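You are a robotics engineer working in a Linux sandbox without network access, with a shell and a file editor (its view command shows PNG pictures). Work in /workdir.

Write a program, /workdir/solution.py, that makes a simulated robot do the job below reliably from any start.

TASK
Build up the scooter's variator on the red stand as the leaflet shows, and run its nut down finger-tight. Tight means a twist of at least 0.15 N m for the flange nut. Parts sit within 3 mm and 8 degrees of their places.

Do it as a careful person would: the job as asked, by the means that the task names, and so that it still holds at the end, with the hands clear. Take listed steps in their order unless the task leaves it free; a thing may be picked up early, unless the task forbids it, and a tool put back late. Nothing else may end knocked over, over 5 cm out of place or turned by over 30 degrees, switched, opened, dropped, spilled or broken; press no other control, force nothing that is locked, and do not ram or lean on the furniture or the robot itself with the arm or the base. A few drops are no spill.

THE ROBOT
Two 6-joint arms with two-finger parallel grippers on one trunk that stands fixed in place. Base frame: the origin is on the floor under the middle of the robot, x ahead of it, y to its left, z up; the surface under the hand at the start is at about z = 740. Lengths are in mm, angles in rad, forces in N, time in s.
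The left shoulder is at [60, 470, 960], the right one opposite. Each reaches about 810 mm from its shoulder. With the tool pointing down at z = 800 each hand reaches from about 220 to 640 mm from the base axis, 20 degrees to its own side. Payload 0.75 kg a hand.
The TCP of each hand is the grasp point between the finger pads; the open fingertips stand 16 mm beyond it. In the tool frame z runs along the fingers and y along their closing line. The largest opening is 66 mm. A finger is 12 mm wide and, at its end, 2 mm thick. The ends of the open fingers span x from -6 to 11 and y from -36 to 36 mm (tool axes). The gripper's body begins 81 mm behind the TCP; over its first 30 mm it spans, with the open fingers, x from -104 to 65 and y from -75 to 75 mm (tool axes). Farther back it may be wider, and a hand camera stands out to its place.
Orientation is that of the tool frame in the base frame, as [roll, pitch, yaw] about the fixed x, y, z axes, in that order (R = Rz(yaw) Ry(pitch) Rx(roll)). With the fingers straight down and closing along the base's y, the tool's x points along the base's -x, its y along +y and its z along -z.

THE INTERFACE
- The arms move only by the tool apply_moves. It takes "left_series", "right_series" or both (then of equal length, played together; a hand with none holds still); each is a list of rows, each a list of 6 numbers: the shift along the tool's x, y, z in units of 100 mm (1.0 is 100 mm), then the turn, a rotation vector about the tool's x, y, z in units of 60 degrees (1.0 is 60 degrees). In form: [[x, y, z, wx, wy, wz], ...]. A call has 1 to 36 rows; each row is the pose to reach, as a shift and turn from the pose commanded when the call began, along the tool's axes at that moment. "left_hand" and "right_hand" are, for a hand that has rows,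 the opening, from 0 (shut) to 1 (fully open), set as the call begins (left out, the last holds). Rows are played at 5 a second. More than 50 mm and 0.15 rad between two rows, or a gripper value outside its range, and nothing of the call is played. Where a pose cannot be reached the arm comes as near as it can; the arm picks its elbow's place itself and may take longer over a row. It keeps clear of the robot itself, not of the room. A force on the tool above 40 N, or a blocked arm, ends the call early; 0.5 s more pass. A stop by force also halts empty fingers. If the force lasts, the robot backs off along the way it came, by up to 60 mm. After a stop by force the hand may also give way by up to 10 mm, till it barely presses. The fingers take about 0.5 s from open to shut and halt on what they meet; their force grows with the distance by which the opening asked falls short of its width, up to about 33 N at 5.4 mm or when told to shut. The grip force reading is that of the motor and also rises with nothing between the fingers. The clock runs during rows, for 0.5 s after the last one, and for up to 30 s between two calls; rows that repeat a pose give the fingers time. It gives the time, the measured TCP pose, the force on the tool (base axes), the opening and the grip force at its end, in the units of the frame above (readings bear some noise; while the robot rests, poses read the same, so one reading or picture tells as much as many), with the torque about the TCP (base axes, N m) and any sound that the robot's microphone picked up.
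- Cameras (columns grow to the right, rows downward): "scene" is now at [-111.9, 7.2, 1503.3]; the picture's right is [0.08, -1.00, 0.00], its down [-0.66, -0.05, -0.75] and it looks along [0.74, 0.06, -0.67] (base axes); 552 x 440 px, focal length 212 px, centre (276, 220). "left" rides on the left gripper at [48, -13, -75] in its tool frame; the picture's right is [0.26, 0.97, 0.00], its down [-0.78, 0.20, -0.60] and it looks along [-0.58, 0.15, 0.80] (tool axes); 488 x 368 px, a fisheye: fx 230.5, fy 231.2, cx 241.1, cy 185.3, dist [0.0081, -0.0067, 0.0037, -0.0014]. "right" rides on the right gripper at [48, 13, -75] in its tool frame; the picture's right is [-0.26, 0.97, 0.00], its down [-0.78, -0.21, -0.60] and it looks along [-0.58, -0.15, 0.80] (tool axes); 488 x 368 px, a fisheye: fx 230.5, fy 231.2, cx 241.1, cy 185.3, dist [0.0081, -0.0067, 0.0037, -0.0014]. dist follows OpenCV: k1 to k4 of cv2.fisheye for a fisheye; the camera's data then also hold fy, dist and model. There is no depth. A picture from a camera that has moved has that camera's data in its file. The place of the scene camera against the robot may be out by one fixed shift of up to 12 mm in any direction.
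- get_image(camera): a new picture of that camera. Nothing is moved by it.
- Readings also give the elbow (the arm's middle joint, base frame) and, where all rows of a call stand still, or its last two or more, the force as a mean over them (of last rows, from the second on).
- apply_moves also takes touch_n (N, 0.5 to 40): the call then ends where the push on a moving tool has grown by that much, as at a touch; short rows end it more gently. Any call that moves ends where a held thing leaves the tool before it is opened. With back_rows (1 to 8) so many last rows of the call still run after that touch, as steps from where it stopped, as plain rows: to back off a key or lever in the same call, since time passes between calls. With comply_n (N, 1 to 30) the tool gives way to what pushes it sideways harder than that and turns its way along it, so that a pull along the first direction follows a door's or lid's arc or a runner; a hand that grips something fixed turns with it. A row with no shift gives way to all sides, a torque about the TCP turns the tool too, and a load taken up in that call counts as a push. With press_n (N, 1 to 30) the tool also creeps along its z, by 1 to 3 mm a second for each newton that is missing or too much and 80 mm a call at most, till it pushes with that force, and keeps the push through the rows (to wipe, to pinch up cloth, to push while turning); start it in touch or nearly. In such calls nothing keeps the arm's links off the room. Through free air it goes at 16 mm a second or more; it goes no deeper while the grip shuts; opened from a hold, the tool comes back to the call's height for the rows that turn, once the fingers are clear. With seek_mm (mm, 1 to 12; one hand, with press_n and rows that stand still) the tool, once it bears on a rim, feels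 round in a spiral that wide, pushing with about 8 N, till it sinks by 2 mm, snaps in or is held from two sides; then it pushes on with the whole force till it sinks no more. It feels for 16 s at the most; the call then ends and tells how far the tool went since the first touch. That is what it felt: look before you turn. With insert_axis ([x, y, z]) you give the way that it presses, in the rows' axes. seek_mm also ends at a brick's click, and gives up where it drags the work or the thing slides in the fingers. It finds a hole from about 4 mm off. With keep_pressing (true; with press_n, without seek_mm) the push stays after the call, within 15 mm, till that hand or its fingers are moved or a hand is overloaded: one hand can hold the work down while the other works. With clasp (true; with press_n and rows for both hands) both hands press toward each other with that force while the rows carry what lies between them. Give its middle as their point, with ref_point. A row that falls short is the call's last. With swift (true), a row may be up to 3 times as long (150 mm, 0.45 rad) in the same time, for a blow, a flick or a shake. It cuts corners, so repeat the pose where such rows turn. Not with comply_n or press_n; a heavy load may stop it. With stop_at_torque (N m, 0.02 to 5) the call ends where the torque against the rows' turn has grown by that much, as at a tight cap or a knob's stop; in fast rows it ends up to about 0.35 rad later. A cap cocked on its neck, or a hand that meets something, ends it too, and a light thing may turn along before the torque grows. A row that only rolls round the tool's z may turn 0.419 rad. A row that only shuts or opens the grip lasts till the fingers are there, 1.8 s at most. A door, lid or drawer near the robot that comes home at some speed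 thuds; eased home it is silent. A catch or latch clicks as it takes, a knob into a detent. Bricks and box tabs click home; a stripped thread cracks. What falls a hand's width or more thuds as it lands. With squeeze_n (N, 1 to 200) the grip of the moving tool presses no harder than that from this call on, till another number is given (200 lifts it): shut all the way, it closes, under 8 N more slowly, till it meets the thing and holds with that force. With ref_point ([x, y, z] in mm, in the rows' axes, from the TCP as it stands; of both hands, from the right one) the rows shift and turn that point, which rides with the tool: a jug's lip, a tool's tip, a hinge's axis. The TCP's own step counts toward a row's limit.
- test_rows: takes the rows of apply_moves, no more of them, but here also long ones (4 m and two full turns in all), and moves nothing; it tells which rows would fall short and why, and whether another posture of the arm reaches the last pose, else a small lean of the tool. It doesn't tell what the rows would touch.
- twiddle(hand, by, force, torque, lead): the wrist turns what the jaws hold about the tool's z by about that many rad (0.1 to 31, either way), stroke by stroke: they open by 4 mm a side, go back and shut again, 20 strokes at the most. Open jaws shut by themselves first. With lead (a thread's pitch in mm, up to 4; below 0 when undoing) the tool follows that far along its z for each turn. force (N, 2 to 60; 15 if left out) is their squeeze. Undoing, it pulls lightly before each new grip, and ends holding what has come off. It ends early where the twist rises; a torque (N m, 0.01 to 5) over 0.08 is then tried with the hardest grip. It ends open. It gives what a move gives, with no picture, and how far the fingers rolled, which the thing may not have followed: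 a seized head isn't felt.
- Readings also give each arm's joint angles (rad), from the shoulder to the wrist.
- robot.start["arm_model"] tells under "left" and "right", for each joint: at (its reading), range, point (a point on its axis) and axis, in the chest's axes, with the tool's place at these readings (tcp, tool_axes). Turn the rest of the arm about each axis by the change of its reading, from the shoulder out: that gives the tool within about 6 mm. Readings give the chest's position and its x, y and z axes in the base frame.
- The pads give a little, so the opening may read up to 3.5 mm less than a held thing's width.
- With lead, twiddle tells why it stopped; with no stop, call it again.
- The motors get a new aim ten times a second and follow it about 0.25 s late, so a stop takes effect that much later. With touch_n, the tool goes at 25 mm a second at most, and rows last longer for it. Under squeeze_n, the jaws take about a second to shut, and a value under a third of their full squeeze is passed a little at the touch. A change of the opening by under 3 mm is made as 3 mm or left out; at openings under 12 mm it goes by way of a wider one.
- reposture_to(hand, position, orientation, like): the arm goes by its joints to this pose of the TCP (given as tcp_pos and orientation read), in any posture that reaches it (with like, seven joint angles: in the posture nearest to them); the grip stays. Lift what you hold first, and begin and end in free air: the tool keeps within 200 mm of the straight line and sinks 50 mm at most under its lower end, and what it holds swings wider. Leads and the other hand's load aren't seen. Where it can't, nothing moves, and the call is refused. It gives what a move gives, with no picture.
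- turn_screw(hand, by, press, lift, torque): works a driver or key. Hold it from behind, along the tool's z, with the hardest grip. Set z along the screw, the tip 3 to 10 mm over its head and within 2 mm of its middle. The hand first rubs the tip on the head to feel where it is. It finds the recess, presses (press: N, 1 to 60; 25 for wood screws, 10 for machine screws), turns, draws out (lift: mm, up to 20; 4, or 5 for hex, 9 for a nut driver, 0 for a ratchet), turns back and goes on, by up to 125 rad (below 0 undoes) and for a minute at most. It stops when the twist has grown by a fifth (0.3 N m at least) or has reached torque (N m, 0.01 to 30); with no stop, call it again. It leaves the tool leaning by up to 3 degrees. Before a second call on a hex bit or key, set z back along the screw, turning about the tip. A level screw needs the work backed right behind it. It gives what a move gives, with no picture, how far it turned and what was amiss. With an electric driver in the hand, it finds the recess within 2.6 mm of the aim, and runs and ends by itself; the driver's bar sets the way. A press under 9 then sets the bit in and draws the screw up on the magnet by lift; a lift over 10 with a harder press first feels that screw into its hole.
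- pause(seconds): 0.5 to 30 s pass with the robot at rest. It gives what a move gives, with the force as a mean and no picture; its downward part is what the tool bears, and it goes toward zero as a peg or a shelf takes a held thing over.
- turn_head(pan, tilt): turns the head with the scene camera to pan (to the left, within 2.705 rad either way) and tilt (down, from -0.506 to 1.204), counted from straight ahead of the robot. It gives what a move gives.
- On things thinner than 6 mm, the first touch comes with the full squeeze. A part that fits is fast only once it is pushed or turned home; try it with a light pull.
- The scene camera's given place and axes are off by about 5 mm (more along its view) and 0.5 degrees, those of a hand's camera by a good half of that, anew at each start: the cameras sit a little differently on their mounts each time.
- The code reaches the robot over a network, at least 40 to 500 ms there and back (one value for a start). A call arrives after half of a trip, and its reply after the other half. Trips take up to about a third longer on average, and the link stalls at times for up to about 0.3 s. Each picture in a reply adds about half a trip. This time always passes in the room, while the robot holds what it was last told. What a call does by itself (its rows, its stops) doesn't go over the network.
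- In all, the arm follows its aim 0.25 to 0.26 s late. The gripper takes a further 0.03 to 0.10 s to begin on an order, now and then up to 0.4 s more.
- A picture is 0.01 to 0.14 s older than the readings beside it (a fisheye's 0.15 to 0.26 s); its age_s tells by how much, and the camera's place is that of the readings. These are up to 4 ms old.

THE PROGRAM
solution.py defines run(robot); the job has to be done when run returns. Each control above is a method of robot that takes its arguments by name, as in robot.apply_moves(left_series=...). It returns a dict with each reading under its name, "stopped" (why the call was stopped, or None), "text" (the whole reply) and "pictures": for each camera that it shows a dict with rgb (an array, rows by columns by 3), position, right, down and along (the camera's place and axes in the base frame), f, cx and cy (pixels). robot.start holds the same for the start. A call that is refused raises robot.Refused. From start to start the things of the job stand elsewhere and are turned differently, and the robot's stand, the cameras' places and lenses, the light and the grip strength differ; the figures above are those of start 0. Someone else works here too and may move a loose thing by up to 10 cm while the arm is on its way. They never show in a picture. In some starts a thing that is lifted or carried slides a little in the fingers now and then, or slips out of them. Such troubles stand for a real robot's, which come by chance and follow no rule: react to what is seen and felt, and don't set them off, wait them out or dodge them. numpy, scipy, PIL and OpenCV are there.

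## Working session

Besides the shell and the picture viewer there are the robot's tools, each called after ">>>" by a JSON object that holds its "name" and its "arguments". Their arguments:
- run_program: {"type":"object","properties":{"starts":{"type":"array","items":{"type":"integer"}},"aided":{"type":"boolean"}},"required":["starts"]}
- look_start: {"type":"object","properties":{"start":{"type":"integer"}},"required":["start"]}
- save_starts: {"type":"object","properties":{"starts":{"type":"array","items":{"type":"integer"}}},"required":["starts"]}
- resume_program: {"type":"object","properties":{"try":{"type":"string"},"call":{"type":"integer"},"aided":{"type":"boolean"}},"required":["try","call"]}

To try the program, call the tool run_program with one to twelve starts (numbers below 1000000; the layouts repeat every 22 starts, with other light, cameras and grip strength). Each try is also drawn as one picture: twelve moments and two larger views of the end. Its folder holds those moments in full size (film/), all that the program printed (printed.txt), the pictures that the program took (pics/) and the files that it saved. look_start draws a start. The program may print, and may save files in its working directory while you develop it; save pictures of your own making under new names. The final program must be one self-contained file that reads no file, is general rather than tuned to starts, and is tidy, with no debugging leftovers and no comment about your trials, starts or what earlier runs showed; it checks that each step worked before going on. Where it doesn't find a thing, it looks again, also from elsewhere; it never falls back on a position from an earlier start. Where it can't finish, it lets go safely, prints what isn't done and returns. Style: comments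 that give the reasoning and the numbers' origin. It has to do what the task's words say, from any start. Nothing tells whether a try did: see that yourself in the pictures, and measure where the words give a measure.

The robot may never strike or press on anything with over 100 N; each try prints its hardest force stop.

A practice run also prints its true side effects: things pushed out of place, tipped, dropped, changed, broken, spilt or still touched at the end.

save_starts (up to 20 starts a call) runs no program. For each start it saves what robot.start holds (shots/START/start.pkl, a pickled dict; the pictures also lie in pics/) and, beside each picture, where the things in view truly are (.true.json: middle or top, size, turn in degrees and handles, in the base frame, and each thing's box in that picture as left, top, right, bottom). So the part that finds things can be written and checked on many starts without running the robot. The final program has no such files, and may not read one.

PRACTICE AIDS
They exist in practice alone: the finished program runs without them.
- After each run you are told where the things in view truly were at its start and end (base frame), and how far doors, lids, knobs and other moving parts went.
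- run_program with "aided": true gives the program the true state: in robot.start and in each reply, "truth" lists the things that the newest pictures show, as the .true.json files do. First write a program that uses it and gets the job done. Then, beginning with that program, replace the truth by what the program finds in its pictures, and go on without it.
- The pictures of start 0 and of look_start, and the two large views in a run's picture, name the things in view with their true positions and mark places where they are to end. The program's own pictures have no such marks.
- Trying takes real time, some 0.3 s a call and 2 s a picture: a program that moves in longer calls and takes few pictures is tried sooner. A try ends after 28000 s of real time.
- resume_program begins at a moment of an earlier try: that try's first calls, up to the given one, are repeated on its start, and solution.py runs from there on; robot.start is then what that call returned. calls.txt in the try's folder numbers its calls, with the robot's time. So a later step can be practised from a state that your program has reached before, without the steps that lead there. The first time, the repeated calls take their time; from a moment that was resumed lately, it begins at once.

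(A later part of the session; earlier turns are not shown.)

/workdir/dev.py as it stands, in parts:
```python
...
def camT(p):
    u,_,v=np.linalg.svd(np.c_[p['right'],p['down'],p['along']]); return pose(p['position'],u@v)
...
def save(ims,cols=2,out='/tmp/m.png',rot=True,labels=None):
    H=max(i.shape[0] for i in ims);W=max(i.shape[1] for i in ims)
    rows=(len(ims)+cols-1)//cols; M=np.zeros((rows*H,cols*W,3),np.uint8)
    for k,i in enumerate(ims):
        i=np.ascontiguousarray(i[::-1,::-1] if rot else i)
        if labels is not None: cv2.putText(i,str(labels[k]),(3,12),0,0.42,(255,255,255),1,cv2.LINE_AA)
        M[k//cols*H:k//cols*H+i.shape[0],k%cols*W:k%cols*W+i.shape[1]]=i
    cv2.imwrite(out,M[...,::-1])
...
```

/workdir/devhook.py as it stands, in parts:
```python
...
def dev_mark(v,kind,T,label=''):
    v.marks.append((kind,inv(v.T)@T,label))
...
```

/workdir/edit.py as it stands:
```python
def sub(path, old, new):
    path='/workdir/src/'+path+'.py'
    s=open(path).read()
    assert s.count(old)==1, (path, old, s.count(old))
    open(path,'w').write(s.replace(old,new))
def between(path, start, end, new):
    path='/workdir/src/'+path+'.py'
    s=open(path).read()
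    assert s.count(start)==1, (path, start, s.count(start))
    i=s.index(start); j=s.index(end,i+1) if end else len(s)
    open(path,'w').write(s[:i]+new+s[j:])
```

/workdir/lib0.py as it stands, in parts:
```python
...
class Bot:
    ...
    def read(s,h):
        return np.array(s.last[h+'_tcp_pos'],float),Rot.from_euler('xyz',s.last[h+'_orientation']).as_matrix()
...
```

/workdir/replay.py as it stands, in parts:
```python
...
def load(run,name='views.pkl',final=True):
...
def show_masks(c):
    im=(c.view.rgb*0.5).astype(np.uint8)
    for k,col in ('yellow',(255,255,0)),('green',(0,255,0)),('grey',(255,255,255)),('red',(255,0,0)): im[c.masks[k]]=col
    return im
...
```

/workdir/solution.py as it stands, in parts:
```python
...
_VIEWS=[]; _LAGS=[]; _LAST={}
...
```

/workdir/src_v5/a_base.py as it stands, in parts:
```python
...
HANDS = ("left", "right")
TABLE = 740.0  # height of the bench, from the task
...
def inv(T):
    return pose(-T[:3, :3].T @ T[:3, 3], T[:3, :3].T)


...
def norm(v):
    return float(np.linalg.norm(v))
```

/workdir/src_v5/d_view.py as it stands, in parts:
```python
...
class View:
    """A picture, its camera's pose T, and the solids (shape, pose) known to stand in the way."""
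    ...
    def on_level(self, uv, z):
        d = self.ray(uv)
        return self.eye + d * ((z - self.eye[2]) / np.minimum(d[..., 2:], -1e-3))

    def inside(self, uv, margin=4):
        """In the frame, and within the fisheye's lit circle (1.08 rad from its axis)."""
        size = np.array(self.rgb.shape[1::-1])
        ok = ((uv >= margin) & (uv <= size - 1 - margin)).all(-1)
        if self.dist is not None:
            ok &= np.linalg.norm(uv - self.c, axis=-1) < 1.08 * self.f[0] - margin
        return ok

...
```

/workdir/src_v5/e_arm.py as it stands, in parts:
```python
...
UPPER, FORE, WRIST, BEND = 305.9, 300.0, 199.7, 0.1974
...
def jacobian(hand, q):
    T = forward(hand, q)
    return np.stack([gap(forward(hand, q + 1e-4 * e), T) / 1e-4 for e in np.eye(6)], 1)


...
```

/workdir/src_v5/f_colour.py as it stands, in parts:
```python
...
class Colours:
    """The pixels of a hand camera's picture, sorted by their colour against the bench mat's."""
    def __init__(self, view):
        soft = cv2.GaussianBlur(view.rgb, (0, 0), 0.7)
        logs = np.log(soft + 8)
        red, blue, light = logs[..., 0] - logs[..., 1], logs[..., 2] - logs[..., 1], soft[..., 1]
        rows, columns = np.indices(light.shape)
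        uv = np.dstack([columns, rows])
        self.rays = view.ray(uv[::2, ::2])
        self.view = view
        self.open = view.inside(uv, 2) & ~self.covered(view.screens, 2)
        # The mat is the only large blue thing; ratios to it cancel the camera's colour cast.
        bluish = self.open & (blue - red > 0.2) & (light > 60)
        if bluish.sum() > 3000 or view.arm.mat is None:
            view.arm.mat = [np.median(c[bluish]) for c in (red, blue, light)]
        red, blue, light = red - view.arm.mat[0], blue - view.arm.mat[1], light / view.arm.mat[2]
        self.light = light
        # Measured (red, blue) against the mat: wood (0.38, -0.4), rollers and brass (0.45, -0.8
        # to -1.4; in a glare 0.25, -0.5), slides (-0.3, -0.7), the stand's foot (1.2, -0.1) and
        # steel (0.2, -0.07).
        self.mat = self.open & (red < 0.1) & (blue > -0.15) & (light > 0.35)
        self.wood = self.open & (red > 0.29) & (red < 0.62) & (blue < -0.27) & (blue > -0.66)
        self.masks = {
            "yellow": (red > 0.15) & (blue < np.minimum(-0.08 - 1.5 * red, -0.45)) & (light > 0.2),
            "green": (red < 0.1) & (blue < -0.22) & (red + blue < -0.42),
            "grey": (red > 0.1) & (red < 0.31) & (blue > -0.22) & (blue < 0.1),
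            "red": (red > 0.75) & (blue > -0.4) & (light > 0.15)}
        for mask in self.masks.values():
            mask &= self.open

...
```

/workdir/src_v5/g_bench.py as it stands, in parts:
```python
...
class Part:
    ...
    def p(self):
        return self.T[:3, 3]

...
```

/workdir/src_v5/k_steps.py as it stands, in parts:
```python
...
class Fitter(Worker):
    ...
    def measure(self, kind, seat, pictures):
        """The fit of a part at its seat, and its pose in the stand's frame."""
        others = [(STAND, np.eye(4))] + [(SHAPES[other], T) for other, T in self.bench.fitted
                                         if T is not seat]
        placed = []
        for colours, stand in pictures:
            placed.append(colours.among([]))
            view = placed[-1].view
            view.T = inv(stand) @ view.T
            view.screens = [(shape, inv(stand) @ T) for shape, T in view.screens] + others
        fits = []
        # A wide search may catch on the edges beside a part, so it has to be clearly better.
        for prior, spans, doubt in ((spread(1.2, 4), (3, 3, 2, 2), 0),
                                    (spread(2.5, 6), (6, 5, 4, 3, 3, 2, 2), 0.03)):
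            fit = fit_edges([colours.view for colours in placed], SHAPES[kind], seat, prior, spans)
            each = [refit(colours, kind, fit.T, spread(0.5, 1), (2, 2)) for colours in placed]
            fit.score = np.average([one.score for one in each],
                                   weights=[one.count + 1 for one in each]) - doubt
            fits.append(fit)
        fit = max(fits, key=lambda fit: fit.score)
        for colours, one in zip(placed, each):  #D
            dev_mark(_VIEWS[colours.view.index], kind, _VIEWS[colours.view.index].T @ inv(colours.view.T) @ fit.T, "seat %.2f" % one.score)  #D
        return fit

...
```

```bash
cd /workdir && python3 - <<'E'
exec(open('edit.py').read())
sub('k_steps','''dev_mark(_VIEWS[colours.view.index], kind, _VIEWS[colours.view.index].T @ inv(colours.view.T) @ fit.T, "seat %.2f" % one.score)''','''dev_mark(colours.view, kind, fit.T, "seat %.2f" % one.score)''')
E
cat > t44.py <<'E'
exec(open('/workdir/replay.py').read())
# colour statistics of the start pictures
import os
rows=[]
for st in sorted(os.listdir('shots'),key=int):
    S=pickle.load(open(f'shots/{st}/start.pkl','rb'))
    for h in HANDS:
        pic=S['pictures'][h]; v=View(pic,camT(pic))
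        soft=cv2.GaussianBlur(v.rgb,(0,0),0.7); logs=np.log(soft+8)
        red,blue,light=logs[...,0]-logs[...,1],logs[...,2]-logs[...,1],soft[...,1]
        uv=np.dstack(np.indices(light.shape)[::-1]); p=v.on_level(uv,TABLE)
        ok=v.inside(uv,2)&(light>50)&(p[...,0]>250)&(p[...,0]<700)&(abs(p[...,1])<450)
        d=(blue-red)[ok]; top=np.percentile(d,90); m=ok&(blue-red>top-0.1)
        print(st,h,'top %.2f'%top,'p50 %.2f p70 %.2f p97 %.2f'%tuple(np.percentile(d,[50,70,97])),'share %.2f'%(m.sum()/ok.sum()),'mat %.2f %.2f %.0f'%tuple(np.median(c[m]) for c in (red,blue,light)))
E
python3 t44.py | awk '{printf "%s | ", $0; if (NR%2==0) print ""}'
```

```text
0 left top 0.36 p50 0.33 p70 0.34 p97 0.37 share 0.67 mat -0.23 0.11 119 | 0 right top 0.39 p50 0.36 p70 0.37 p97 0.40 share 0.70 mat -0.26 0.11 130 | 
1 left top 0.35 p50 0.33 p70 0.34 p97 0.36 share 0.75 mat -0.23 0.11 145 | 1 right top 0.45 p50 0.42 p70 0.43 p97 0.46 share 0.67 mat -0.29 0.14 131 | 
2 left top 0.27 p50 0.24 p70 0.25 p97 0.28 share 0.72 mat -0.18 0.07 189 | 2 right top 0.35 p50 0.31 p70 0.33 p97 0.36 share 0.72 mat -0.22 0.11 152 | 
3 left top 0.34 p50 0.28 p70 0.33 p97 0.35 share 0.51 mat -0.23 0.10 161 | 3 right top 0.30 p50 0.28 p70 0.29 p97 0.32 share 0.74 mat -0.21 0.08 172 | 
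4 left top 0.30 p50 0.28 p70 0.29 p97 0.32 share 0.74 mat -0.21 0.08 133 | 4 right top 0.31 p50 0.29 p70 0.30 p97 0.32 share 0.74 mat -0.22 0.08 123 | 
5 left top 0.36 p50 0.33 p70 0.35 p97 0.38 share 0.67 mat -0.21 0.13 163 | 5 right top 0.21 p50 0.19 p70 0.20 p97 0.22 share 0.74 mat -0.14 0.05 146 | 
6 left top 0.52 p50 0.49 p70 0.50 p97 0.53 share 0.68 mat -0.35 0.15 157 | 6 right top 0.30 p50 0.27 p70 0.28 p97 0.31 share 0.70 mat -0.22 0.07 146 | 
7 left top 0.32 p50 0.29 p70 0.30 p97 0.34 share 0.70 mat -0.21 0.09 153 | 7 right top 0.31 p50 0.28 p70 0.29 p97 0.32 share 0.63 mat -0.21 0.09 138 | 
8 left top 0.29 p50 0.28 p70 0.28 p97 0.30 share 0.77 mat -0.19 0.09 158 | 8 right top 0.29 p50 0.27 p70 0.28 p97 0.30 share 0.79 mat -0.20 0.08 163 | 
9 left top 0.36 p50 0.34 p70 0.35 p97 0.37 share 0.67 mat -0.24 0.10 163 | 9 right top 0.40 p50 0.37 p70 0.38 p97 0.41 share 0.76 mat -0.25 0.12 171 | 
10 left top 0.30 p50 0.28 p70 0.29 p97 0.32 share 0.71 mat -0.21 0.08 144 | 10 right top 0.26 p50 0.24 p70 0.25 p97 0.27 share 0.66 mat -0.18 0.06 131 | 
11 left top 0.37 p50 0.35 p70 0.36 p97 0.38 share 0.73 mat -0.26 0.09 157 | 11 right top 0.21 p50 0.20 p70 0.21 p97 0.23 share 0.65 mat -0.18 0.03 127 | 
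12 left top 0.23 p50 0.21 p70 0.22 p97 0.26 share 0.71 mat -0.17 0.05 169 | 12 right top 0.25 p50 0.23 p70 0.24 p97 0.27 share 0.71 mat -0.19 0.05 144 | 
13 left top 0.32 p50 0.29 p70 0.30 p97 0.33 share 0.71 mat -0.20 0.09 133 | 13 right top 0.27 p50 0.24 p70 0.25 p97 0.28 share 0.75 mat -0.17 0.08 130 | 
14 left top 0.31 p50 0.30 p70 0.30 p97 0.35 share 0.68 mat -0.22 0.09 156 | 14 right top 0.30 p50 0.27 p70 0.28 p97 0.32 share 0.74 mat -0.21 0.07 131 | 
15 left top 0.34 p50 0.29 p70 0.31 p97 0.35 share 0.74 mat -0.19 0.12 163 | 15 right top 0.28 p50 0.24 p70 0.25 p97 0.30 share 0.68 mat -0.17 0.08 133 | 
16 left top 0.30 p50 0.27 p70 0.28 p97 0.32 share 0.66 mat -0.20 0.08 164 | 16 right top 0.12 p50 0.11 p70 0.11 p97 0.14 share 0.73 mat -0.08 0.03 162 | 
17 left top 0.44 p50 0.38 p70 0.41 p97 0.45 share 0.65 mat -0.25 0.16 153 | 17 right top 0.41 p50 0.36 p70 0.39 p97 0.42 share 0.73 mat -0.24 0.14 127 | 
18 left top 0.34 p50 0.30 p70 0.33 p97 0.35 share 0.69 mat -0.23 0.09 123 | 18 right top 0.33 p50 0.30 p70 0.31 p97 0.34 share 0.75 mat -0.21 0.10 143 | 
19 left top 0.33 p50 0.30 p70 0.31 p97 0.35 share 0.66 mat -0.24 0.07 112 | 19 right top 0.31 p50 0.14 p70 0.30 p97 0.33 share 0.49 mat -0.22 0.08 102 | 
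20 left top 0.46 p50 0.43 p70 0.45 p97 0.47 share 0.79 mat -0.30 0.14 145 | 20 right top 0.44 p50 0.42 p70 0.42 p97 0.45 share 0.79 mat -0.29 0.13 133 | 
21 left top 0.27 p50 0.24 p70 0.26 p97 0.29 share 0.72 mat -0.19 0.06 153 | 21 right top 0.32 p50 0.29 p70 0.30 p97 0.33 share 0.77 mat -0.23 0.07 136 | 
22 left top 0.31 p50 0.29 p70 0.30 p97 0.33 share 0.68 mat -0.19 0.11 161 | 22 right top 0.35 p50 0.32 p70 0.33 p97 0.36 share 0.59 mat -0.21 0.12 122 | 
23 left top 0.30 p50 0.28 p70 0.29 p97 0.32 share 0.67 mat -0.21 0.08 158 | 23 right top 0.42 p50 0.39 p70 0.41 p97 0.43 share 0.76 mat -0.27 0.13 152 | 
44 left top 0.28 p50 0.25 p70 0.26 p97 0.29 share 0.70 mat -0.17 0.09 146 | 44 right top 0.27 p50 0.24 p70 0.25 p97 0.28 share 0.74 mat -0.16 0.09 140 | 
1000 left top 0.30 p50 0.28 p70 0.29 p97 0.32 share 0.75 mat -0.21 0.08 138 | 1000 right top 0.34 p50 0.32 p70 0.33 p97 0.35 share 0.75 mat -0.21 0.11 133 | 
1001 left top 0.35 p50 0.32 p70 0.33 p97 0.37 share 0.72 mat -0.24 0.09 123 | 1001 right top 0.29 p50 0.27 p70 0.28 p97 0.31 share 0.62 mat -0.19 0.09 132 | 
1002 left top 0.38 p50 0.35 p70 0.36 p97 0.40 share 0.72 mat -0.24 0.12 138 | 1002 right top 0.34 p50 0.33 p70 0.34 p97 0.36 share 0.70 mat -0.24 0.10 122 | 
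1003 left top 0.33 p50 0.29 p70 0.30 p97 0.35 share 0.69 mat -0.20 0.10 137 | 1003 right top 0.32 p50 0.28 p70 0.29 p97 0.33 share 0.75 mat -0.21 0.08 125 | 
1004 left top 0.35 p50 0.32 p70 0.33 p97 0.37 share 0.73 mat -0.21 0.12 121 | 1004 right top 0.35 p50 0.34 p70 0.34 p97 0.37 share 0.74 mat -0.22 0.12 134 | 
1005 left top 0.26 p50 0.24 p70 0.25 p97 0.29 share 0.62 mat -0.15 0.10 170 | 1005 right top 0.33 p50 0.31 p70 0.31 p97 0.35 share 0.70 mat -0.19 0.12 175 | 
1006 left top 0.33 p50 0.30 p70 0.31 p97 0.34 share 0.71 mat -0.22 0.08 158 | 1006 right top 0.22 p50 0.19 p70 0.20 p97 0.23 share 0.74 mat -0.15 0.05 137 | 
1007 left top 0.26 p50 0.21 p70 0.23 p97 0.27 share 0.67 mat -0.16 0.06 136 | 1007 right top 0.32 p50 0.28 p70 0.29 p97 0.33 share 0.76 mat -0.21 0.08 132 | 
1008 left top 0.26 p50 0.24 p70 0.25 p97 0.27 share 0.73 mat -0.16 0.09 167 | 1008 right top 0.32 p50 0.29 p70 0.30 p97 0.33 share 0.76 mat -0.20 0.10 152 | 
1009 left top 0.37 p50 0.36 p70 0.37 p97 0.38 share 0.70 mat -0.24 0.12 157 | 1009 right top 0.40 p50 0.38 p70 0.39 p97 0.42 share 0.61 mat -0.27 0.12 161 | 
1010 left top 0.32 p50 0.30 p70 0.31 p97 0.33 share 0.79 mat -0.20 0.10 131 | 1010 right top 0.34 p50 0.32 p70 0.33 p97 0.35 share 0.76 mat -0.24 0.09 133 | 
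1011 left top 0.37 p50 0.33 p70 0.35 p97 0.38 share 0.67 mat -0.20 0.14 135 | 1011 right top 0.30 p50 0.28 p70 0.29 p97 0.32 share 0.75 mat -0.19 0.10 122 | 
1012 left top 0.26 p50 0.24 p70 0.25 p97 0.27 share 0.70 mat -0.18 0.07 145 | 1012 right top 0.27 p50 0.25 p70 0.26 p97 0.29 share 0.71 mat -0.19 0.07 134 | 
1013 left top 0.38 p50 0.35 p70 0.37 p97 0.39 share 0.68 mat -0.23 0.13 139 | 1013 right top 0.36 p50 0.34 p70 0.34 p97 0.38 share 0.73 mat -0.23 0.11 129 | 
1014 left top 0.29 p50 0.27 p70 0.28 p97 0.30 share 0.73 mat -0.17 0.10 147 | 1014 right top 0.31 p50 0.29 p70 0.30 p97 0.32 share 0.73 mat -0.21 0.08 144 | 
1015 left top 0.31 p50 0.29 p70 0.30 p97 0.33 share 0.74 mat -0.23 0.07 161 | 1015 right top 0.31 p50 0.29 p70 0.29 p97 0.32 share 0.74 mat -0.22 0.07 146 | 
1016 left top 0.32 p50 0.28 p70 0.29 p97 0.33 share 0.69 mat -0.21 0.08 156 | 1016 right top 0.33 p50 0.30 p70 0.31 p97 0.34 share 0.75 mat -0.22 0.09 129 | 
1017 left top 0.40 p50 0.37 p70 0.39 p97 0.42 share 0.73 mat -0.25 0.13 149 | 1017 right top 0.35 p50 0.32 p70 0.34 p97 0.36 share 0.75 mat -0.22 0.11 154 | 
1018 left top 0.38 p50 0.35 p70 0.36 p97 0.40 share 0.68 mat -0.24 0.12 145 | 1018 right top 0.39 p50 0.37 p70 0.38 p97 0.40 share 0.73 mat -0.25 0.13 134 | 
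1019 left top 0.31 p50 0.29 p70 0.30 p97 0.31 share 0.66 mat -0.20 0.10 143 | 1019 right top 0.32 p50 0.07 p70 0.30 p97 0.34 share 0.46 mat -0.21 0.09 122 | 
```

```bash
cd /workdir && python3 - <<'E'
import json
for h in 'left','right':
    t=json.load(open(f'shots/16/pics/000_{h}.true.json'))
    for x in t['things']: print(h,{k:v for k,v in x.items()})
E
```

```text
left {'name': 'variator pulley', 'centre': [505.0, -2.0, 781.0], 'size': [130.0, 130.0, 83.0], 'yaw': 166.0, 'tilt': 0, 'foot_top_z': [740.0, 823.0], 'box': [118, 85, 202, 176]}
left {'name': 'steel boss', 'centre': [636.0, 283.0, 768.0], 'size': [22.0, 22.0, 39.0], 'yaw': -47.0, 'tilt': 0, 'foot_top_z': [749.0, 788.0], 'box': [269, 208, 280, 228]}
left {'name': 'ramp plate', 'centre': [426.0, -202.0, 755.0], 'size': [108.0, 108.0, 13.0], 'yaw': 117.0, 'tilt': 9, 'foot_top_z': [737.0, 773.0], 'box': [41, 43, 101, 116]}
left {'name': 'roller weight', 'centre': [584.0, 157.0, 759.0], 'size': [20.0, 15.0, 20.0], 'yaw': 59.0, 'tilt': 0, 'foot_top_z': [749.0, 769.0], 'box': [222, 181, 233, 193]}
left {'name': 'roller weight', 'centre': [639.0, -342.0, 759.0], 'size': [20.0, 15.0, 20.0], 'yaw': -174.0, 'tilt': 7, 'foot_top_z': [748.0, 770.0]}
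left {'name': 'roller weight', 'centre': [494.0, 286.0, 759.0], 'size': [20.0, 15.0, 20.0], 'yaw': -142.0, 'tilt': 0, 'foot_top_z': [749.0, 769.0], 'box': [297, 162, 307, 174]}
left {'name': 'roller weight', 'centre': [546.0, -339.0, 759.0], 'size': [20.0, 15.0, 20.0], 'yaw': 175.0, 'tilt': 7, 'foot_top_z': [748.0, 770.0], 'box': [24, 121, 35, 134]}
left {'name': 'roller weight', 'centre': [485.0, 163.0, 759.0], 'size': [20.0, 15.0, 20.0], 'yaw': -96.0, 'tilt': 0, 'foot_top_z': [749.0, 769.0], 'box': [237, 141, 250, 154]}
left {'name': 'roller weight', 'centre': [647.0, -294.0, 759.0], 'size': [20.0, 15.0, 20.0], 'yaw': 109.0, 'tilt': 7, 'foot_top_z': [748.0, 770.0]}
left {'name': 'slide piece', 'centre': [552.0, 218.0, 758.0], 'size': [12.0, 20.0, 19.0], 'yaw': 136.0, 'tilt': 0, 'foot_top_z': [749.0, 768.0], 'box': [255, 176, 264, 189]}
left {'name': 'slide piece', 'centre': [436.0, 107.0, 758.0], 'size': [12.0, 20.0, 19.0], 'yaw': 148.0, 'tilt': 0, 'foot_top_z': [749.0, 768.0], 'box': [213, 109, 227, 124]}
left {'name': 'slide piece', 'centre': [512.0, 222.0, 758.0], 'size': [12.0, 20.0, 19.0], 'yaw': -14.0, 'tilt': 0, 'foot_top_z': [749.0, 768.0], 'box': [263, 161, 275, 174]}
left {'name': 'flange nut', 'centre': [538.0, -262.0, 755.0], 'size': [25.0, 25.0, 13.0], 'yaw': -27.0, 'tilt': 0, 'foot_top_z': [749.0, 762.0], 'box': [46, 121, 58, 134]}
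left {'name': 'parts board', 'centre': [540.0, -235.0, 748.0], 'size': [220.0, 220.0, 17.0], 'yaw': -90.0, 'tilt': 0, 'foot_top_z': [740.0, 757.0], 'box': [13, 50, 116, 151]}
left {'name': 'parts board', 'centre': [540.0, 215.0, 748.0], 'size': [220.0, 220.0, 16.0], 'yaw': -90.0, 'tilt': 0, 'foot_top_z': [740.0, 756.0], 'box': [199, 109, 331, 219]}
right {'name': 'variator pulley', 'centre': [505.0, -2.0, 781.0], 'size': [130.0, 130.0, 83.0], 'yaw': 166.0, 'tilt': 0, 'foot_top_z': [740.0, 823.0], 'box': [298, 137, 349, 220]}
right {'name': 'steel boss', 'centre': [636.0, 283.0, 768.0], 'size': [22.0, 22.0, 39.0], 'yaw': -47.0, 'tilt': 0, 'foot_top_z': [749.0, 788.0]}
right {'name': 'ramp plate', 'centre': [426.0, -202.0, 755.0], 'size': [108.0, 108.0, 13.0], 'yaw': 117.0, 'tilt': 9, 'foot_top_z': [737.0, 773.0], 'box': [180, 125, 250, 193]}
right {'name': 'roller weight', 'centre': [584.0, 157.0, 759.0], 'size': [20.0, 15.0, 20.0], 'yaw': 59.0, 'tilt': 0, 'foot_top_z': [749.0, 769.0]}
right {'name': 'roller weight', 'centre': [639.0, -342.0, 759.0], 'size': [20.0, 15.0, 20.0], 'yaw': -174.0, 'tilt': 7, 'foot_top_z': [748.0, 770.0], 'box': [178, 257, 188, 268]}
right {'name': 'roller weight', 'centre': [494.0, 286.0, 759.0], 'size': [20.0, 15.0, 20.0], 'yaw': -142.0, 'tilt': 0, 'foot_top_z': [749.0, 769.0]}
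right {'name': 'roller weight', 'centre': [546.0, -339.0, 759.0], 'size': [20.0, 15.0, 20.0], 'yaw': 175.0, 'tilt': 7, 'foot_top_z': [748.0, 770.0], 'box': [164, 228, 173, 239]}
right {'name': 'roller weight', 'centre': [485.0, 163.0, 759.0], 'size': [20.0, 15.0, 20.0], 'yaw': -96.0, 'tilt': 0, 'foot_top_z': [749.0, 769.0]}
right {'name': 'roller weight', 'centre': [647.0, -294.0, 759.0], 'size': [20.0, 15.0, 20.0], 'yaw': 109.0, 'tilt': 7, 'foot_top_z': [748.0, 770.0], 'box': [200, 257, 211, 267]}
right {'name': 'slide piece', 'centre': [552.0, 218.0, 758.0], 'size': [12.0, 20.0, 19.0], 'yaw': 136.0, 'tilt': 0, 'foot_top_z': [749.0, 768.0]}
right {'name': 'slide piece', 'centre': [436.0, 107.0, 758.0], 'size': [12.0, 20.0, 19.0], 'yaw': 148.0, 'tilt': 0, 'foot_top_z': [749.0, 768.0], 'box': [386, 124, 401, 134]}
right {'name': 'slide piece', 'centre': [512.0, 222.0, 758.0], 'size': [12.0, 20.0, 19.0], 'yaw': -14.0, 'tilt': 0, 'foot_top_z': [749.0, 768.0]}
right {'name': 'flange nut', 'centre': [538.0, -262.0, 755.0], 'size': [25.0, 25.0, 13.0], 'yaw': -27.0, 'tilt': 0, 'foot_top_z': [749.0, 762.0], 'box': [195, 215, 209, 229]}
right {'name': 'parts board', 'centre': [540.0, -235.0, 748.0], 'size': [220.0, 220.0, 17.0], 'yaw': -90.0, 'tilt': 0, 'foot_top_z': [740.0, 757.0], 'box': [166, 149, 282, 262]}
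right {'name': 'parts board', 'centre': [540.0, 215.0, 748.0], 'size': [220.0, 220.0, 16.0], 'yaw': -90.0, 'tilt': 0, 'foot_top_z': [740.0, 756.0], 'box': [382, 93, 468, 213]}
```

```bash
cd /workdir && cat > t44.py <<'E'
exec(open('/workdir/replay.py').read())
# colours of the things against the mat in the start pictures
import os
out={}
for st in sorted(os.listdir('shots'),key=int):
    S=pickle.load(open(f'shots/{st}/start.pkl','rb'))
    for h in HANDS:
        pic=S['pictures'][h]; v=View(pic,camT(pic))
        th=json.load(open(f'shots/{st}/pics/000_{h}.true.json'))['things']
        soft=cv2.GaussianBlur(v.rgb,(0,0),0.7); logs=np.log(soft+8)
        red,blue,light=logs[...,0]-logs[...,1],logs[...,2]-logs[...,1],soft[...,1]
        uv=np.dstack(np.indices(light.shape)[::-1]); p=v.on_level(uv,TABLE)
        ok=v.inside(uv,2)&(light>50)&(p[...,0]>250)&(p[...,0]<700)&(abs(p[...,1])<450)
        d=(blue-red)[ok]; top=np.percentile(d,90); m=ok&(blue-red>top-0.1)
        mat=[np.median(c[m]) for c in (red,blue,light)]
        R,B,L=red-mat[0],blue-mat[1],light/mat[2]
        row={'mat':(mat[0],mat[1],mat[2]/100)}
        def disc(c,r,z): 
            q=v.on_level(uv,z); return (np.linalg.norm(q[...,:2]-c[:2],axis=-1)<r)&v.inside(uv,8)
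        for t in th:
            if 'box' not in t: continue
            c=np.array(t['centre'])
            k=None
            if t['name']=='parts board' and np.sign(c[1])==(1 if h=='left' else -1): k=disc(c,90,749); n='wood'
            if t['name']=='ramp plate' and np.sign(c[1])==(1 if h=='left' else -1): k=disc(c,32,c[2]); n='plate'
            if k is not None and k.sum()>200: row[n]=[np.median(x[k]) for x in (R,B,L)]
        out[st,h]=row
for n in 'wood','plate':
    A=np.array([list(r['mat'])+list(r[n]) for r in out.values() if n in r]); names=[k for k,r in out.items() if n in r]
    print(n,len(A)); print(np.percentile(A,[0,5,25,50,75,95,100],axis=0)); print(np.corrcoef(A.T)[3:].round(2))
    for i in np.argsort(A[:,1]-A[:,0])[[0,1,2,3,-3,-2,-1]]: print(names[i],A[i])
E
python3 t44.py
```

```text
wood 82
[[-0.35  0.03  1.02  0.24 -0.42  0.93]
 [-0.27  0.05  1.22  0.32 -0.41  1.03]
 [-0.23  0.08  1.31  0.36 -0.4   1.19]
 [-0.21  0.09  1.4   0.37 -0.39  1.22]
 [-0.19  0.11  1.55  0.38 -0.38  1.24]
 [-0.16  0.14  1.7   0.39 -0.36  1.28]
 [-0.08  0.16  1.89  0.39 -0.31  1.3 ]]
[[-0.38  0.26 -0.69  1.   -0.63  0.24]
 [ 0.2  -0.23  0.3  -0.63  1.   -0.7 ]
 [-0.1   0.21 -0.    0.24 -0.7   1.  ]]
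('16', 'right') [-0.08  0.03  1.62  0.29 -0.37  1.2 ]
('5', 'right') [-0.14  0.05  1.46  0.35 -0.37  1.18]
('1006', 'right') [-0.15  0.05  1.37  0.36 -0.37  1.23]
('11', 'right') [-0.18  0.03  1.27  0.35 -0.34  0.97]
('1', 'right') [-0.29  0.14  1.31  0.38 -0.4   1.24]
('20', 'left') [-0.3   0.14  1.45  0.39 -0.41  1.25]
('6', 'left') [-0.35  0.15  1.57  0.37 -0.4   1.24]
plate 44
[[-0.29  0.03  1.02  0.16 -0.06  0.43]
 [-0.27  0.05  1.22  0.17 -0.05  0.51]
 [-0.22  0.08  1.3   0.17 -0.05  0.55]
 [-0.21  0.09  1.34  0.18 -0.04  0.61]
 [-0.19  0.11  1.46  0.18 -0.04  0.88]
 [-0.15  0.13  1.69  0.19 -0.03  0.97]
 [-0.08  0.14  1.75  0.19 -0.02  1.14]]
[[-0.06 -0.01 -0.69  1.   -0.41 -0.18]
 [ 0.44 -0.12  0.37 -0.41  1.    0.44]
 [ 0.15 -0.13 -0.06 -0.18  0.44  1.  ]]
('16', 'right') [-0.08  0.03  1.62  0.17 -0.02  0.86]
('5', 'right') [-0.14  0.05  1.46  0.17 -0.04  0.58]
('1006', 'right') [-0.15  0.05  1.37  0.18 -0.04  0.93]
('11', 'right') [-0.18  0.03  1.27  0.18 -0.05  0.73]
('23', 'right') [-0.27  0.13  1.52  0.17 -0.04  0.55]
('20', 'right') [-0.29  0.13  1.33  0.19 -0.06  0.56]
('1', 'right') [-0.29  0.14  1.31  0.18 -0.06  0.68]
```

```bash
cd /workdir && python3 - <<'E'
exec(open('edit.py').read())
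between('f_colour','''        # The mat is the only large blue thing''','''        self.light = light''','''        # The mat is the bluest large thing on the bench; ratios to it cancel the colour cast.
        arm, lit = view.arm, self.open & (light > 60)
        if arm.mat is None:
            usual = np.percentile((blue - red)[lit & (view.on_level(uv, TABLE)[..., 0] > 250)], 80)
        else:
            usual = arm.mat[1] - arm.mat[0]
        bluish = lit & (np.abs(blue - red - usual) < 0.09)
        if bluish.sum() > 3000 or arm.mat is None:
            arm.mat = [np.median(c[bluish]) for c in (red, blue, light)]
        red, blue, light = red - arm.mat[0], blue - arm.mat[1], light / arm.mat[2]
''')
sub('f_colour','''        # Measured (red, blue) against the mat: wood (0.38, -0.4), rollers and brass (0.45, -0.8
        # to -1.4; in a glare 0.25, -0.5), slides (-0.3, -0.7), the stand's foot (1.2, -0.1) and
        # steel (0.2, -0.07).''','''        # Measured (red, blue) against the mat: wood (0.38, -0.4; overexposed 0.24, -0.31), rollers
        # and brass (0.45, -0.8 to -1.4; in a glare 0.25, -0.5), slides (-0.3, -0.7), the stand's
        # foot (1.2, -0.1) and steel (0.18, -0.04).''')
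sub('f_colour','(red > 0.29) & (red < 0.62)','(red > 0.2) & (red < 0.62)')
E
cat > t45.py <<'E'
exec(open('/workdir/replay.py').read())
for run in sys.argv[1:]:
    arms,V=load(run); log={h:[] for h in HANDS}
    for v in V:
        c=Colours(v); log[v.arm.hand].append(v.arm.mat)
    for h in HANDS:
        A=np.array(log[h]); print(run,h,len(A),'first',A[0],'min',A.min(0),'max',A.max(0))
    if run.endswith('116'):
        ims=[]
        for i in (6,9,30,48):
            c=Colours(V[i]); im=show_masks(c); im[c.wood&~c.masks['yellow']]=(160,100,40); ims+=[V[i].rgb.astype(np.uint8),im]
        save(ims,cols=4)
E
python3 t45.py 026_start116 026_start110 026_start115 026_start117 025_start114 025_start122
```

```text
026_start116 left 113 first [ -0.19   0.09 187.88] min [ -0.22   0.08 156.58] max [ -0.18   0.1  203.3 ]
026_start116 right 117 first [ -0.09   0.03 176.78] min [ -0.12   0.03 138.45] max [ -0.09   0.04 190.96]
026_start110 left 69 first [ -0.25   0.12 128.32] min [ -0.27   0.11 108.94] max [ -0.24   0.13 144.84]
026_start110 right 60 first [ -0.21   0.12 140.85] min [ -0.23   0.12 114.65] max [ -0.2    0.12 142.51]
026_start115 left 77 first [ -0.2    0.11 131.03] min [ -0.22   0.11 110.93] max [ -0.19   0.12 134.91]
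026_start115 right 63 first [ -0.21   0.11 120.4 ] min [ -0.23   0.11 105.06] max [ -0.19   0.12 141.73]
026_start117 left 79 first [ -0.23   0.11 141.69] min [ -0.26   0.1  112.44] max [ -0.23   0.12 149.94]
026_start117 right 56 first [ -0.21   0.09 133.  ] min [ -0.23   0.09 122.16] max [ -0.21   0.1  158.04]
025_start114 left 65 first [ -0.22   0.12 133.03] min [ -0.24   0.11 108.7 ] max [ -0.21   0.13 146.66]
025_start114 right 60 first [ -0.24   0.11 129.75] min [ -0.25   0.11 101.19] max [ -0.22   0.12 129.75]
025_start122 left 90 first [ -0.18   0.09 135.54] min [-0.21  0.09 90.59] max [ -0.18   0.11 152.43]
025_start122 right 72 first [ -0.24   0.14 119.85] min [-0.26  0.13 89.61] max [ -0.24   0.15 127.01]
```

View /tmp/m.png

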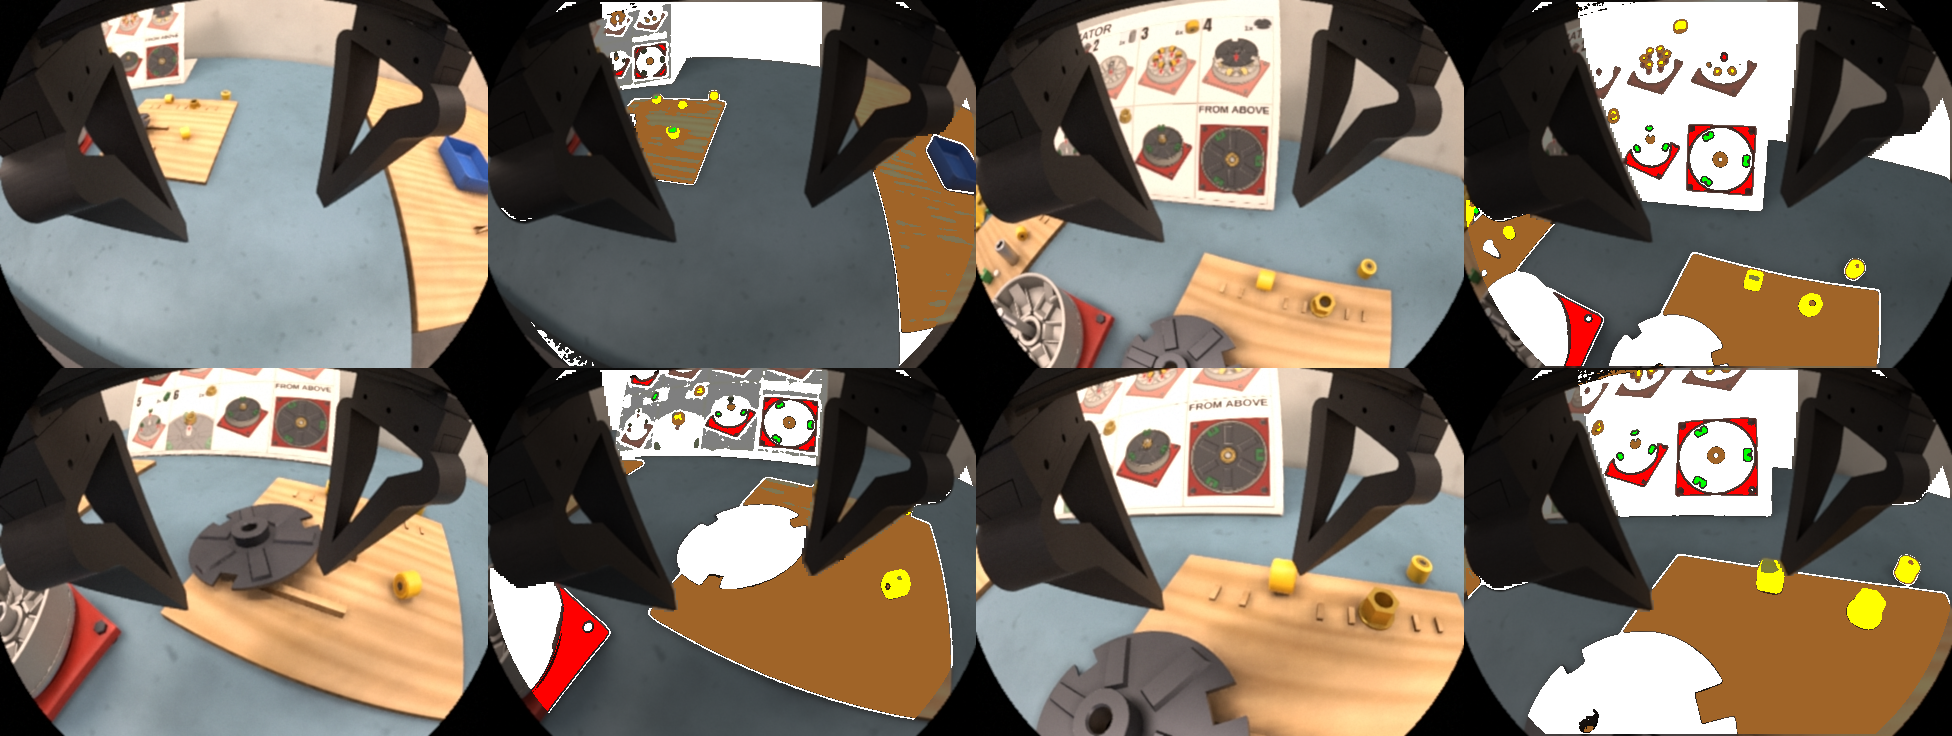

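```bash
cd /workdir && python3 - <<'E'
exec(open('edit.py').read())
sub('f_colour','''        self.light = light
''','''        red = np.where(soft[..., 0] > 243, np.maximum(red, 0.23), red)  # overexposure hides red
        self.light = light
''')
E
python3 t45.py 026_start116; cat t43.py
```

```text
026_start116 left 113 first [ -0.19   0.09 187.88] min [ -0.22   0.08 156.58] max [ -0.18   0.1  203.3 ]
026_start116 right 117 first [ -0.09   0.03 176.78] min [ -0.12   0.03 138.45] max [ -0.09   0.04 190.96]
exec(open('dev.py').read())
import os
L=[dict(l,run=r) for r in sorted(os.listdir('runs')) if os.path.exists(f'runs/{r}/lags.pkl') for l in pickle.load(open(f'runs/{r}/lags.pkl','rb')) if l['done'] and l['free']]
print(len(L))
def lever(h,q):
    J=jacobian(h,q); T=forward(h,q)
    return -J[2]  # mm down per rad
for l in L:
    T=forward(l['hand'],l['read']); G=forward(l['hand'],l['goal']); e=gap(T,G)
    if norm(e[:3])>6:
        c=l['commands']; 
        print(l['run'][4:],l['hand'][0],'step',l['step'],'err',e[:3].round(0),'way',l['way'],'lagged',((l['read']-l['command'])*1000).round(0),'expected',(l['lag'][l['way'],range(6)]*1000).round(0),'lever %.0f'%lever(l['hand'],l['read'])[1], 'q1 last',(np.diff(c[-5:,1])*1000).round(0))
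for j in (1,2,4):
  for w in (0,1):
    S=[l for l in L if l['way'][j]==w]; x=np.array([lever(l['hand'],l['read'])[j] for l in S]); y=np.array([(l['read']-l['command'])[j]*1000 for l in S])
    c=np.polyfit(x,y,1); print(j,w,len(S),'mean %.1f sd %.1f'%(y.mean(),y.std()),'slope %.3f c %.1f resid %.1f'%(*c,np.std(y-np.polyval(c,x))),'x',np.percentile(x,[5,95]).round(), 'learnt resid %.1f'%np.std([(l['read']-l['command']-l['lag'][w])[j]*1000 for l in S]))
print()
def feats(h,q):
    T=forward(h,q); out=rz(q[0])[:3,0]; e=UPPER*np.sin(q[1]+BEND); w=(T[:3,3]-WRIST*T[:3,2]-SHOULDER[h])@out; t=(T[:3,3]-SHOULDER[h])@out
    return e,w,t
for j in (1,2,4):
  for w in (0,1):
    S=[l for l in L if l['way'][j]==w]; F=np.array([feats(l['hand'],l['read']) for l in S]); y=np.array([(l['read']-l['command'])[j]*1000 for l in S])
    G=np.array([[l['run']+l['hand']==k for k in sorted({l['run']+l['hand'] for l in L})] for l in S],float)
    for name,X in ('all',F),('wrist',F[:,1:2]),('tcp',F[:,2:]),('none',F[:,:0]):
        X1=np.c_[X,np.ones(len(y))]; c=np.linalg.lstsq(X1,y,rcond=None)[0]; X2=np.c_[X,G]; c2=np.linalg.lstsq(X2,y,rcond=None)[0]
        print(j,w,name,np.round(c,3).tolist(),'%.1f  per-arm %.1f'%(np.std(y-X1@c),np.std(y-X2@c2)))
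for j in (0,3,5):
  for w in (0,1):
    y=np.array([(l['read']-l['command'])[j]*1000 for l in L if l['way'][j]==w]); print(j,w,y.mean().round(1),y.std().round(1))
```

View /tmp/m.png

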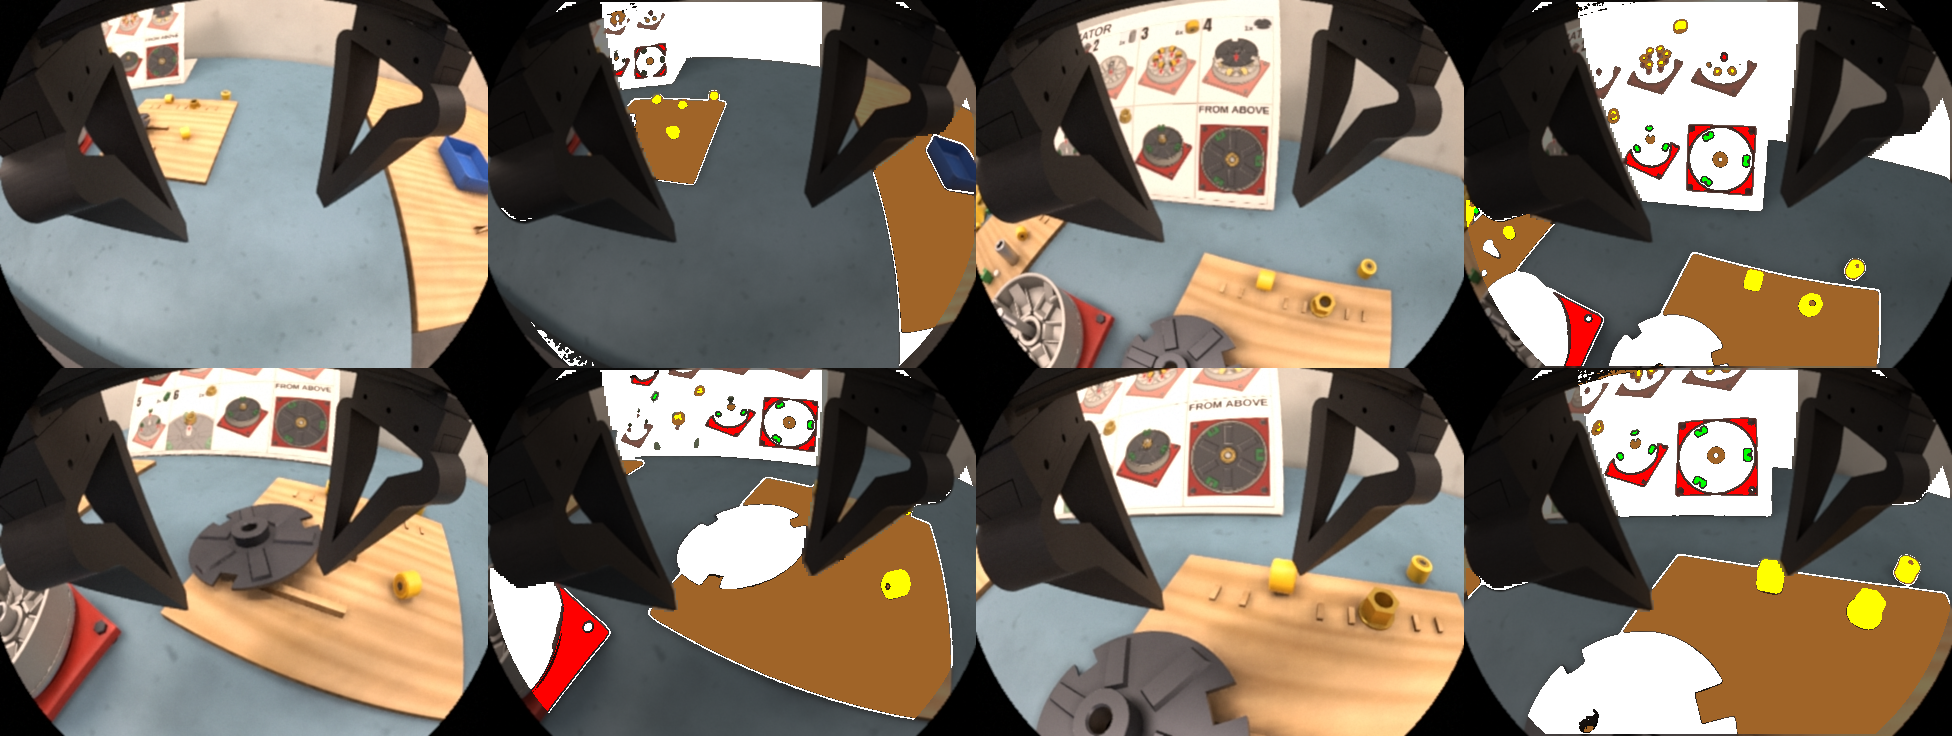

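```bash
cd /workdir && cat > t46.py <<'E'
exec(open('dev.py').read())
import os
LAG = np.array([[-1.3, -7.9, -0.5, -0.7, -1.8, -2.3], [1.6, 2.3, 13.5, 2.7, 3.5, 0.5]]) * 1e-3
SAG = np.array([[0, 0.026, 0, 0, 0, 0], [0, 0.093, 0, 0, 0, 0]]) * 1e-3
runs=[r for r in sorted(os.listdir('runs')) if os.path.exists(f'runs/{r}/lags.pkl')]; print(runs)
for gain,fade,slow in (0,0,0),(0.4,1,0),(0.4,0.5,0),(0.4,0,0),(0.2,1,0),(0.4,0,0.08),(0.3,0.5,0.08),(0.1,1,0):
    E={0:[],1:[]}
    for r in runs:
        B={h:np.zeros((2,6)) for h in HANDS}; S={h:np.zeros((2,6)) for h in HANDS}
        for l in pickle.load(open(f'runs/{r}/lags.pkl','rb')):
            h=l['hand']; q=l['read']
            if l['step']>20: B[h]*=fade
            if not(l['done'] and l['free']): continue
            w=UPPER*np.sin(q[1]+BEND)+FORE*np.sin(q[1]+q[2]); lag=LAG+SAG*w+B[h]+S[h]
            s=np.where(l['way']>=0,q-l['command']-lag[l['way'],range(6)],0)
            E[int(l['step']>20)].append((jacobian(h,q)@s)[:3])
            for j in np.flatnonzero(l['way']>=0):
                B[h][l['way'][j],j]+=gain*np.clip(s[j],-.015,.015); S[h][l['way'][j],j]+=slow*np.clip(s[j],-.015,.015)
    print(gain,fade,slow,*[(('slow','fast')[k],len(e),np.std(e,0).round(2),np.percentile(np.abs(e)[:,2],[90,99]).round(1)) for k,e in E.items()])
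E
python3 t46.py
```

```text
['027_start110', '027_start113', '027_start116']
0 0 0 ('slow', 84, array([0.66, 0.5 , 0.91]), array([1.5, 2.4])) ('fast', 140, array([0.65, 0.74, 1.24]), array([1.4, 5.6]))
0.4 1 0 ('slow', 84, array([0.69, 0.6 , 1.  ]), array([1.7, 2.5])) ('fast', 140, array([0.75, 0.87, 1.25]), array([1.6, 5.2]))
0.4 0.5 0 ('slow', 84, array([0.63, 0.55, 0.96]), array([1.6, 2.7])) ('fast', 140, array([0.65, 0.74, 1.22]), array([1.5, 5.4]))
0.4 0 0 ('slow', 84, array([0.65, 0.55, 0.95]), array([1.5, 2.7])) ('fast', 140, array([0.65, 0.74, 1.24]), array([1.4, 5.6]))
0.2 1 0 ('slow', 84, array([0.67, 0.53, 0.9 ]), array([1.5, 2.4])) ('fast', 140, array([0.7 , 0.78, 1.19]), array([1.4, 5.4]))
0.4 0 0.08 ('slow', 84, array([0.65, 0.56, 0.95]), array([1.4, 2.6])) ('fast', 140, array([0.66, 0.74, 1.19]), array([1.4, 5.6]))
0.3 0.5 0.08 ('slow', 84, array([0.63, 0.55, 0.94]), array([1.5, 2.5])) ('fast', 140, array([0.66, 0.75, 1.2 ]), array([1.4, 5.4]))
0.1 1 0 ('slow', 84, array([0.66, 0.5 , 0.88]), array([1.4, 2.2])) ('fast', 140, array([0.67, 0.75, 1.19]), array([1.4, 5.5]))
```

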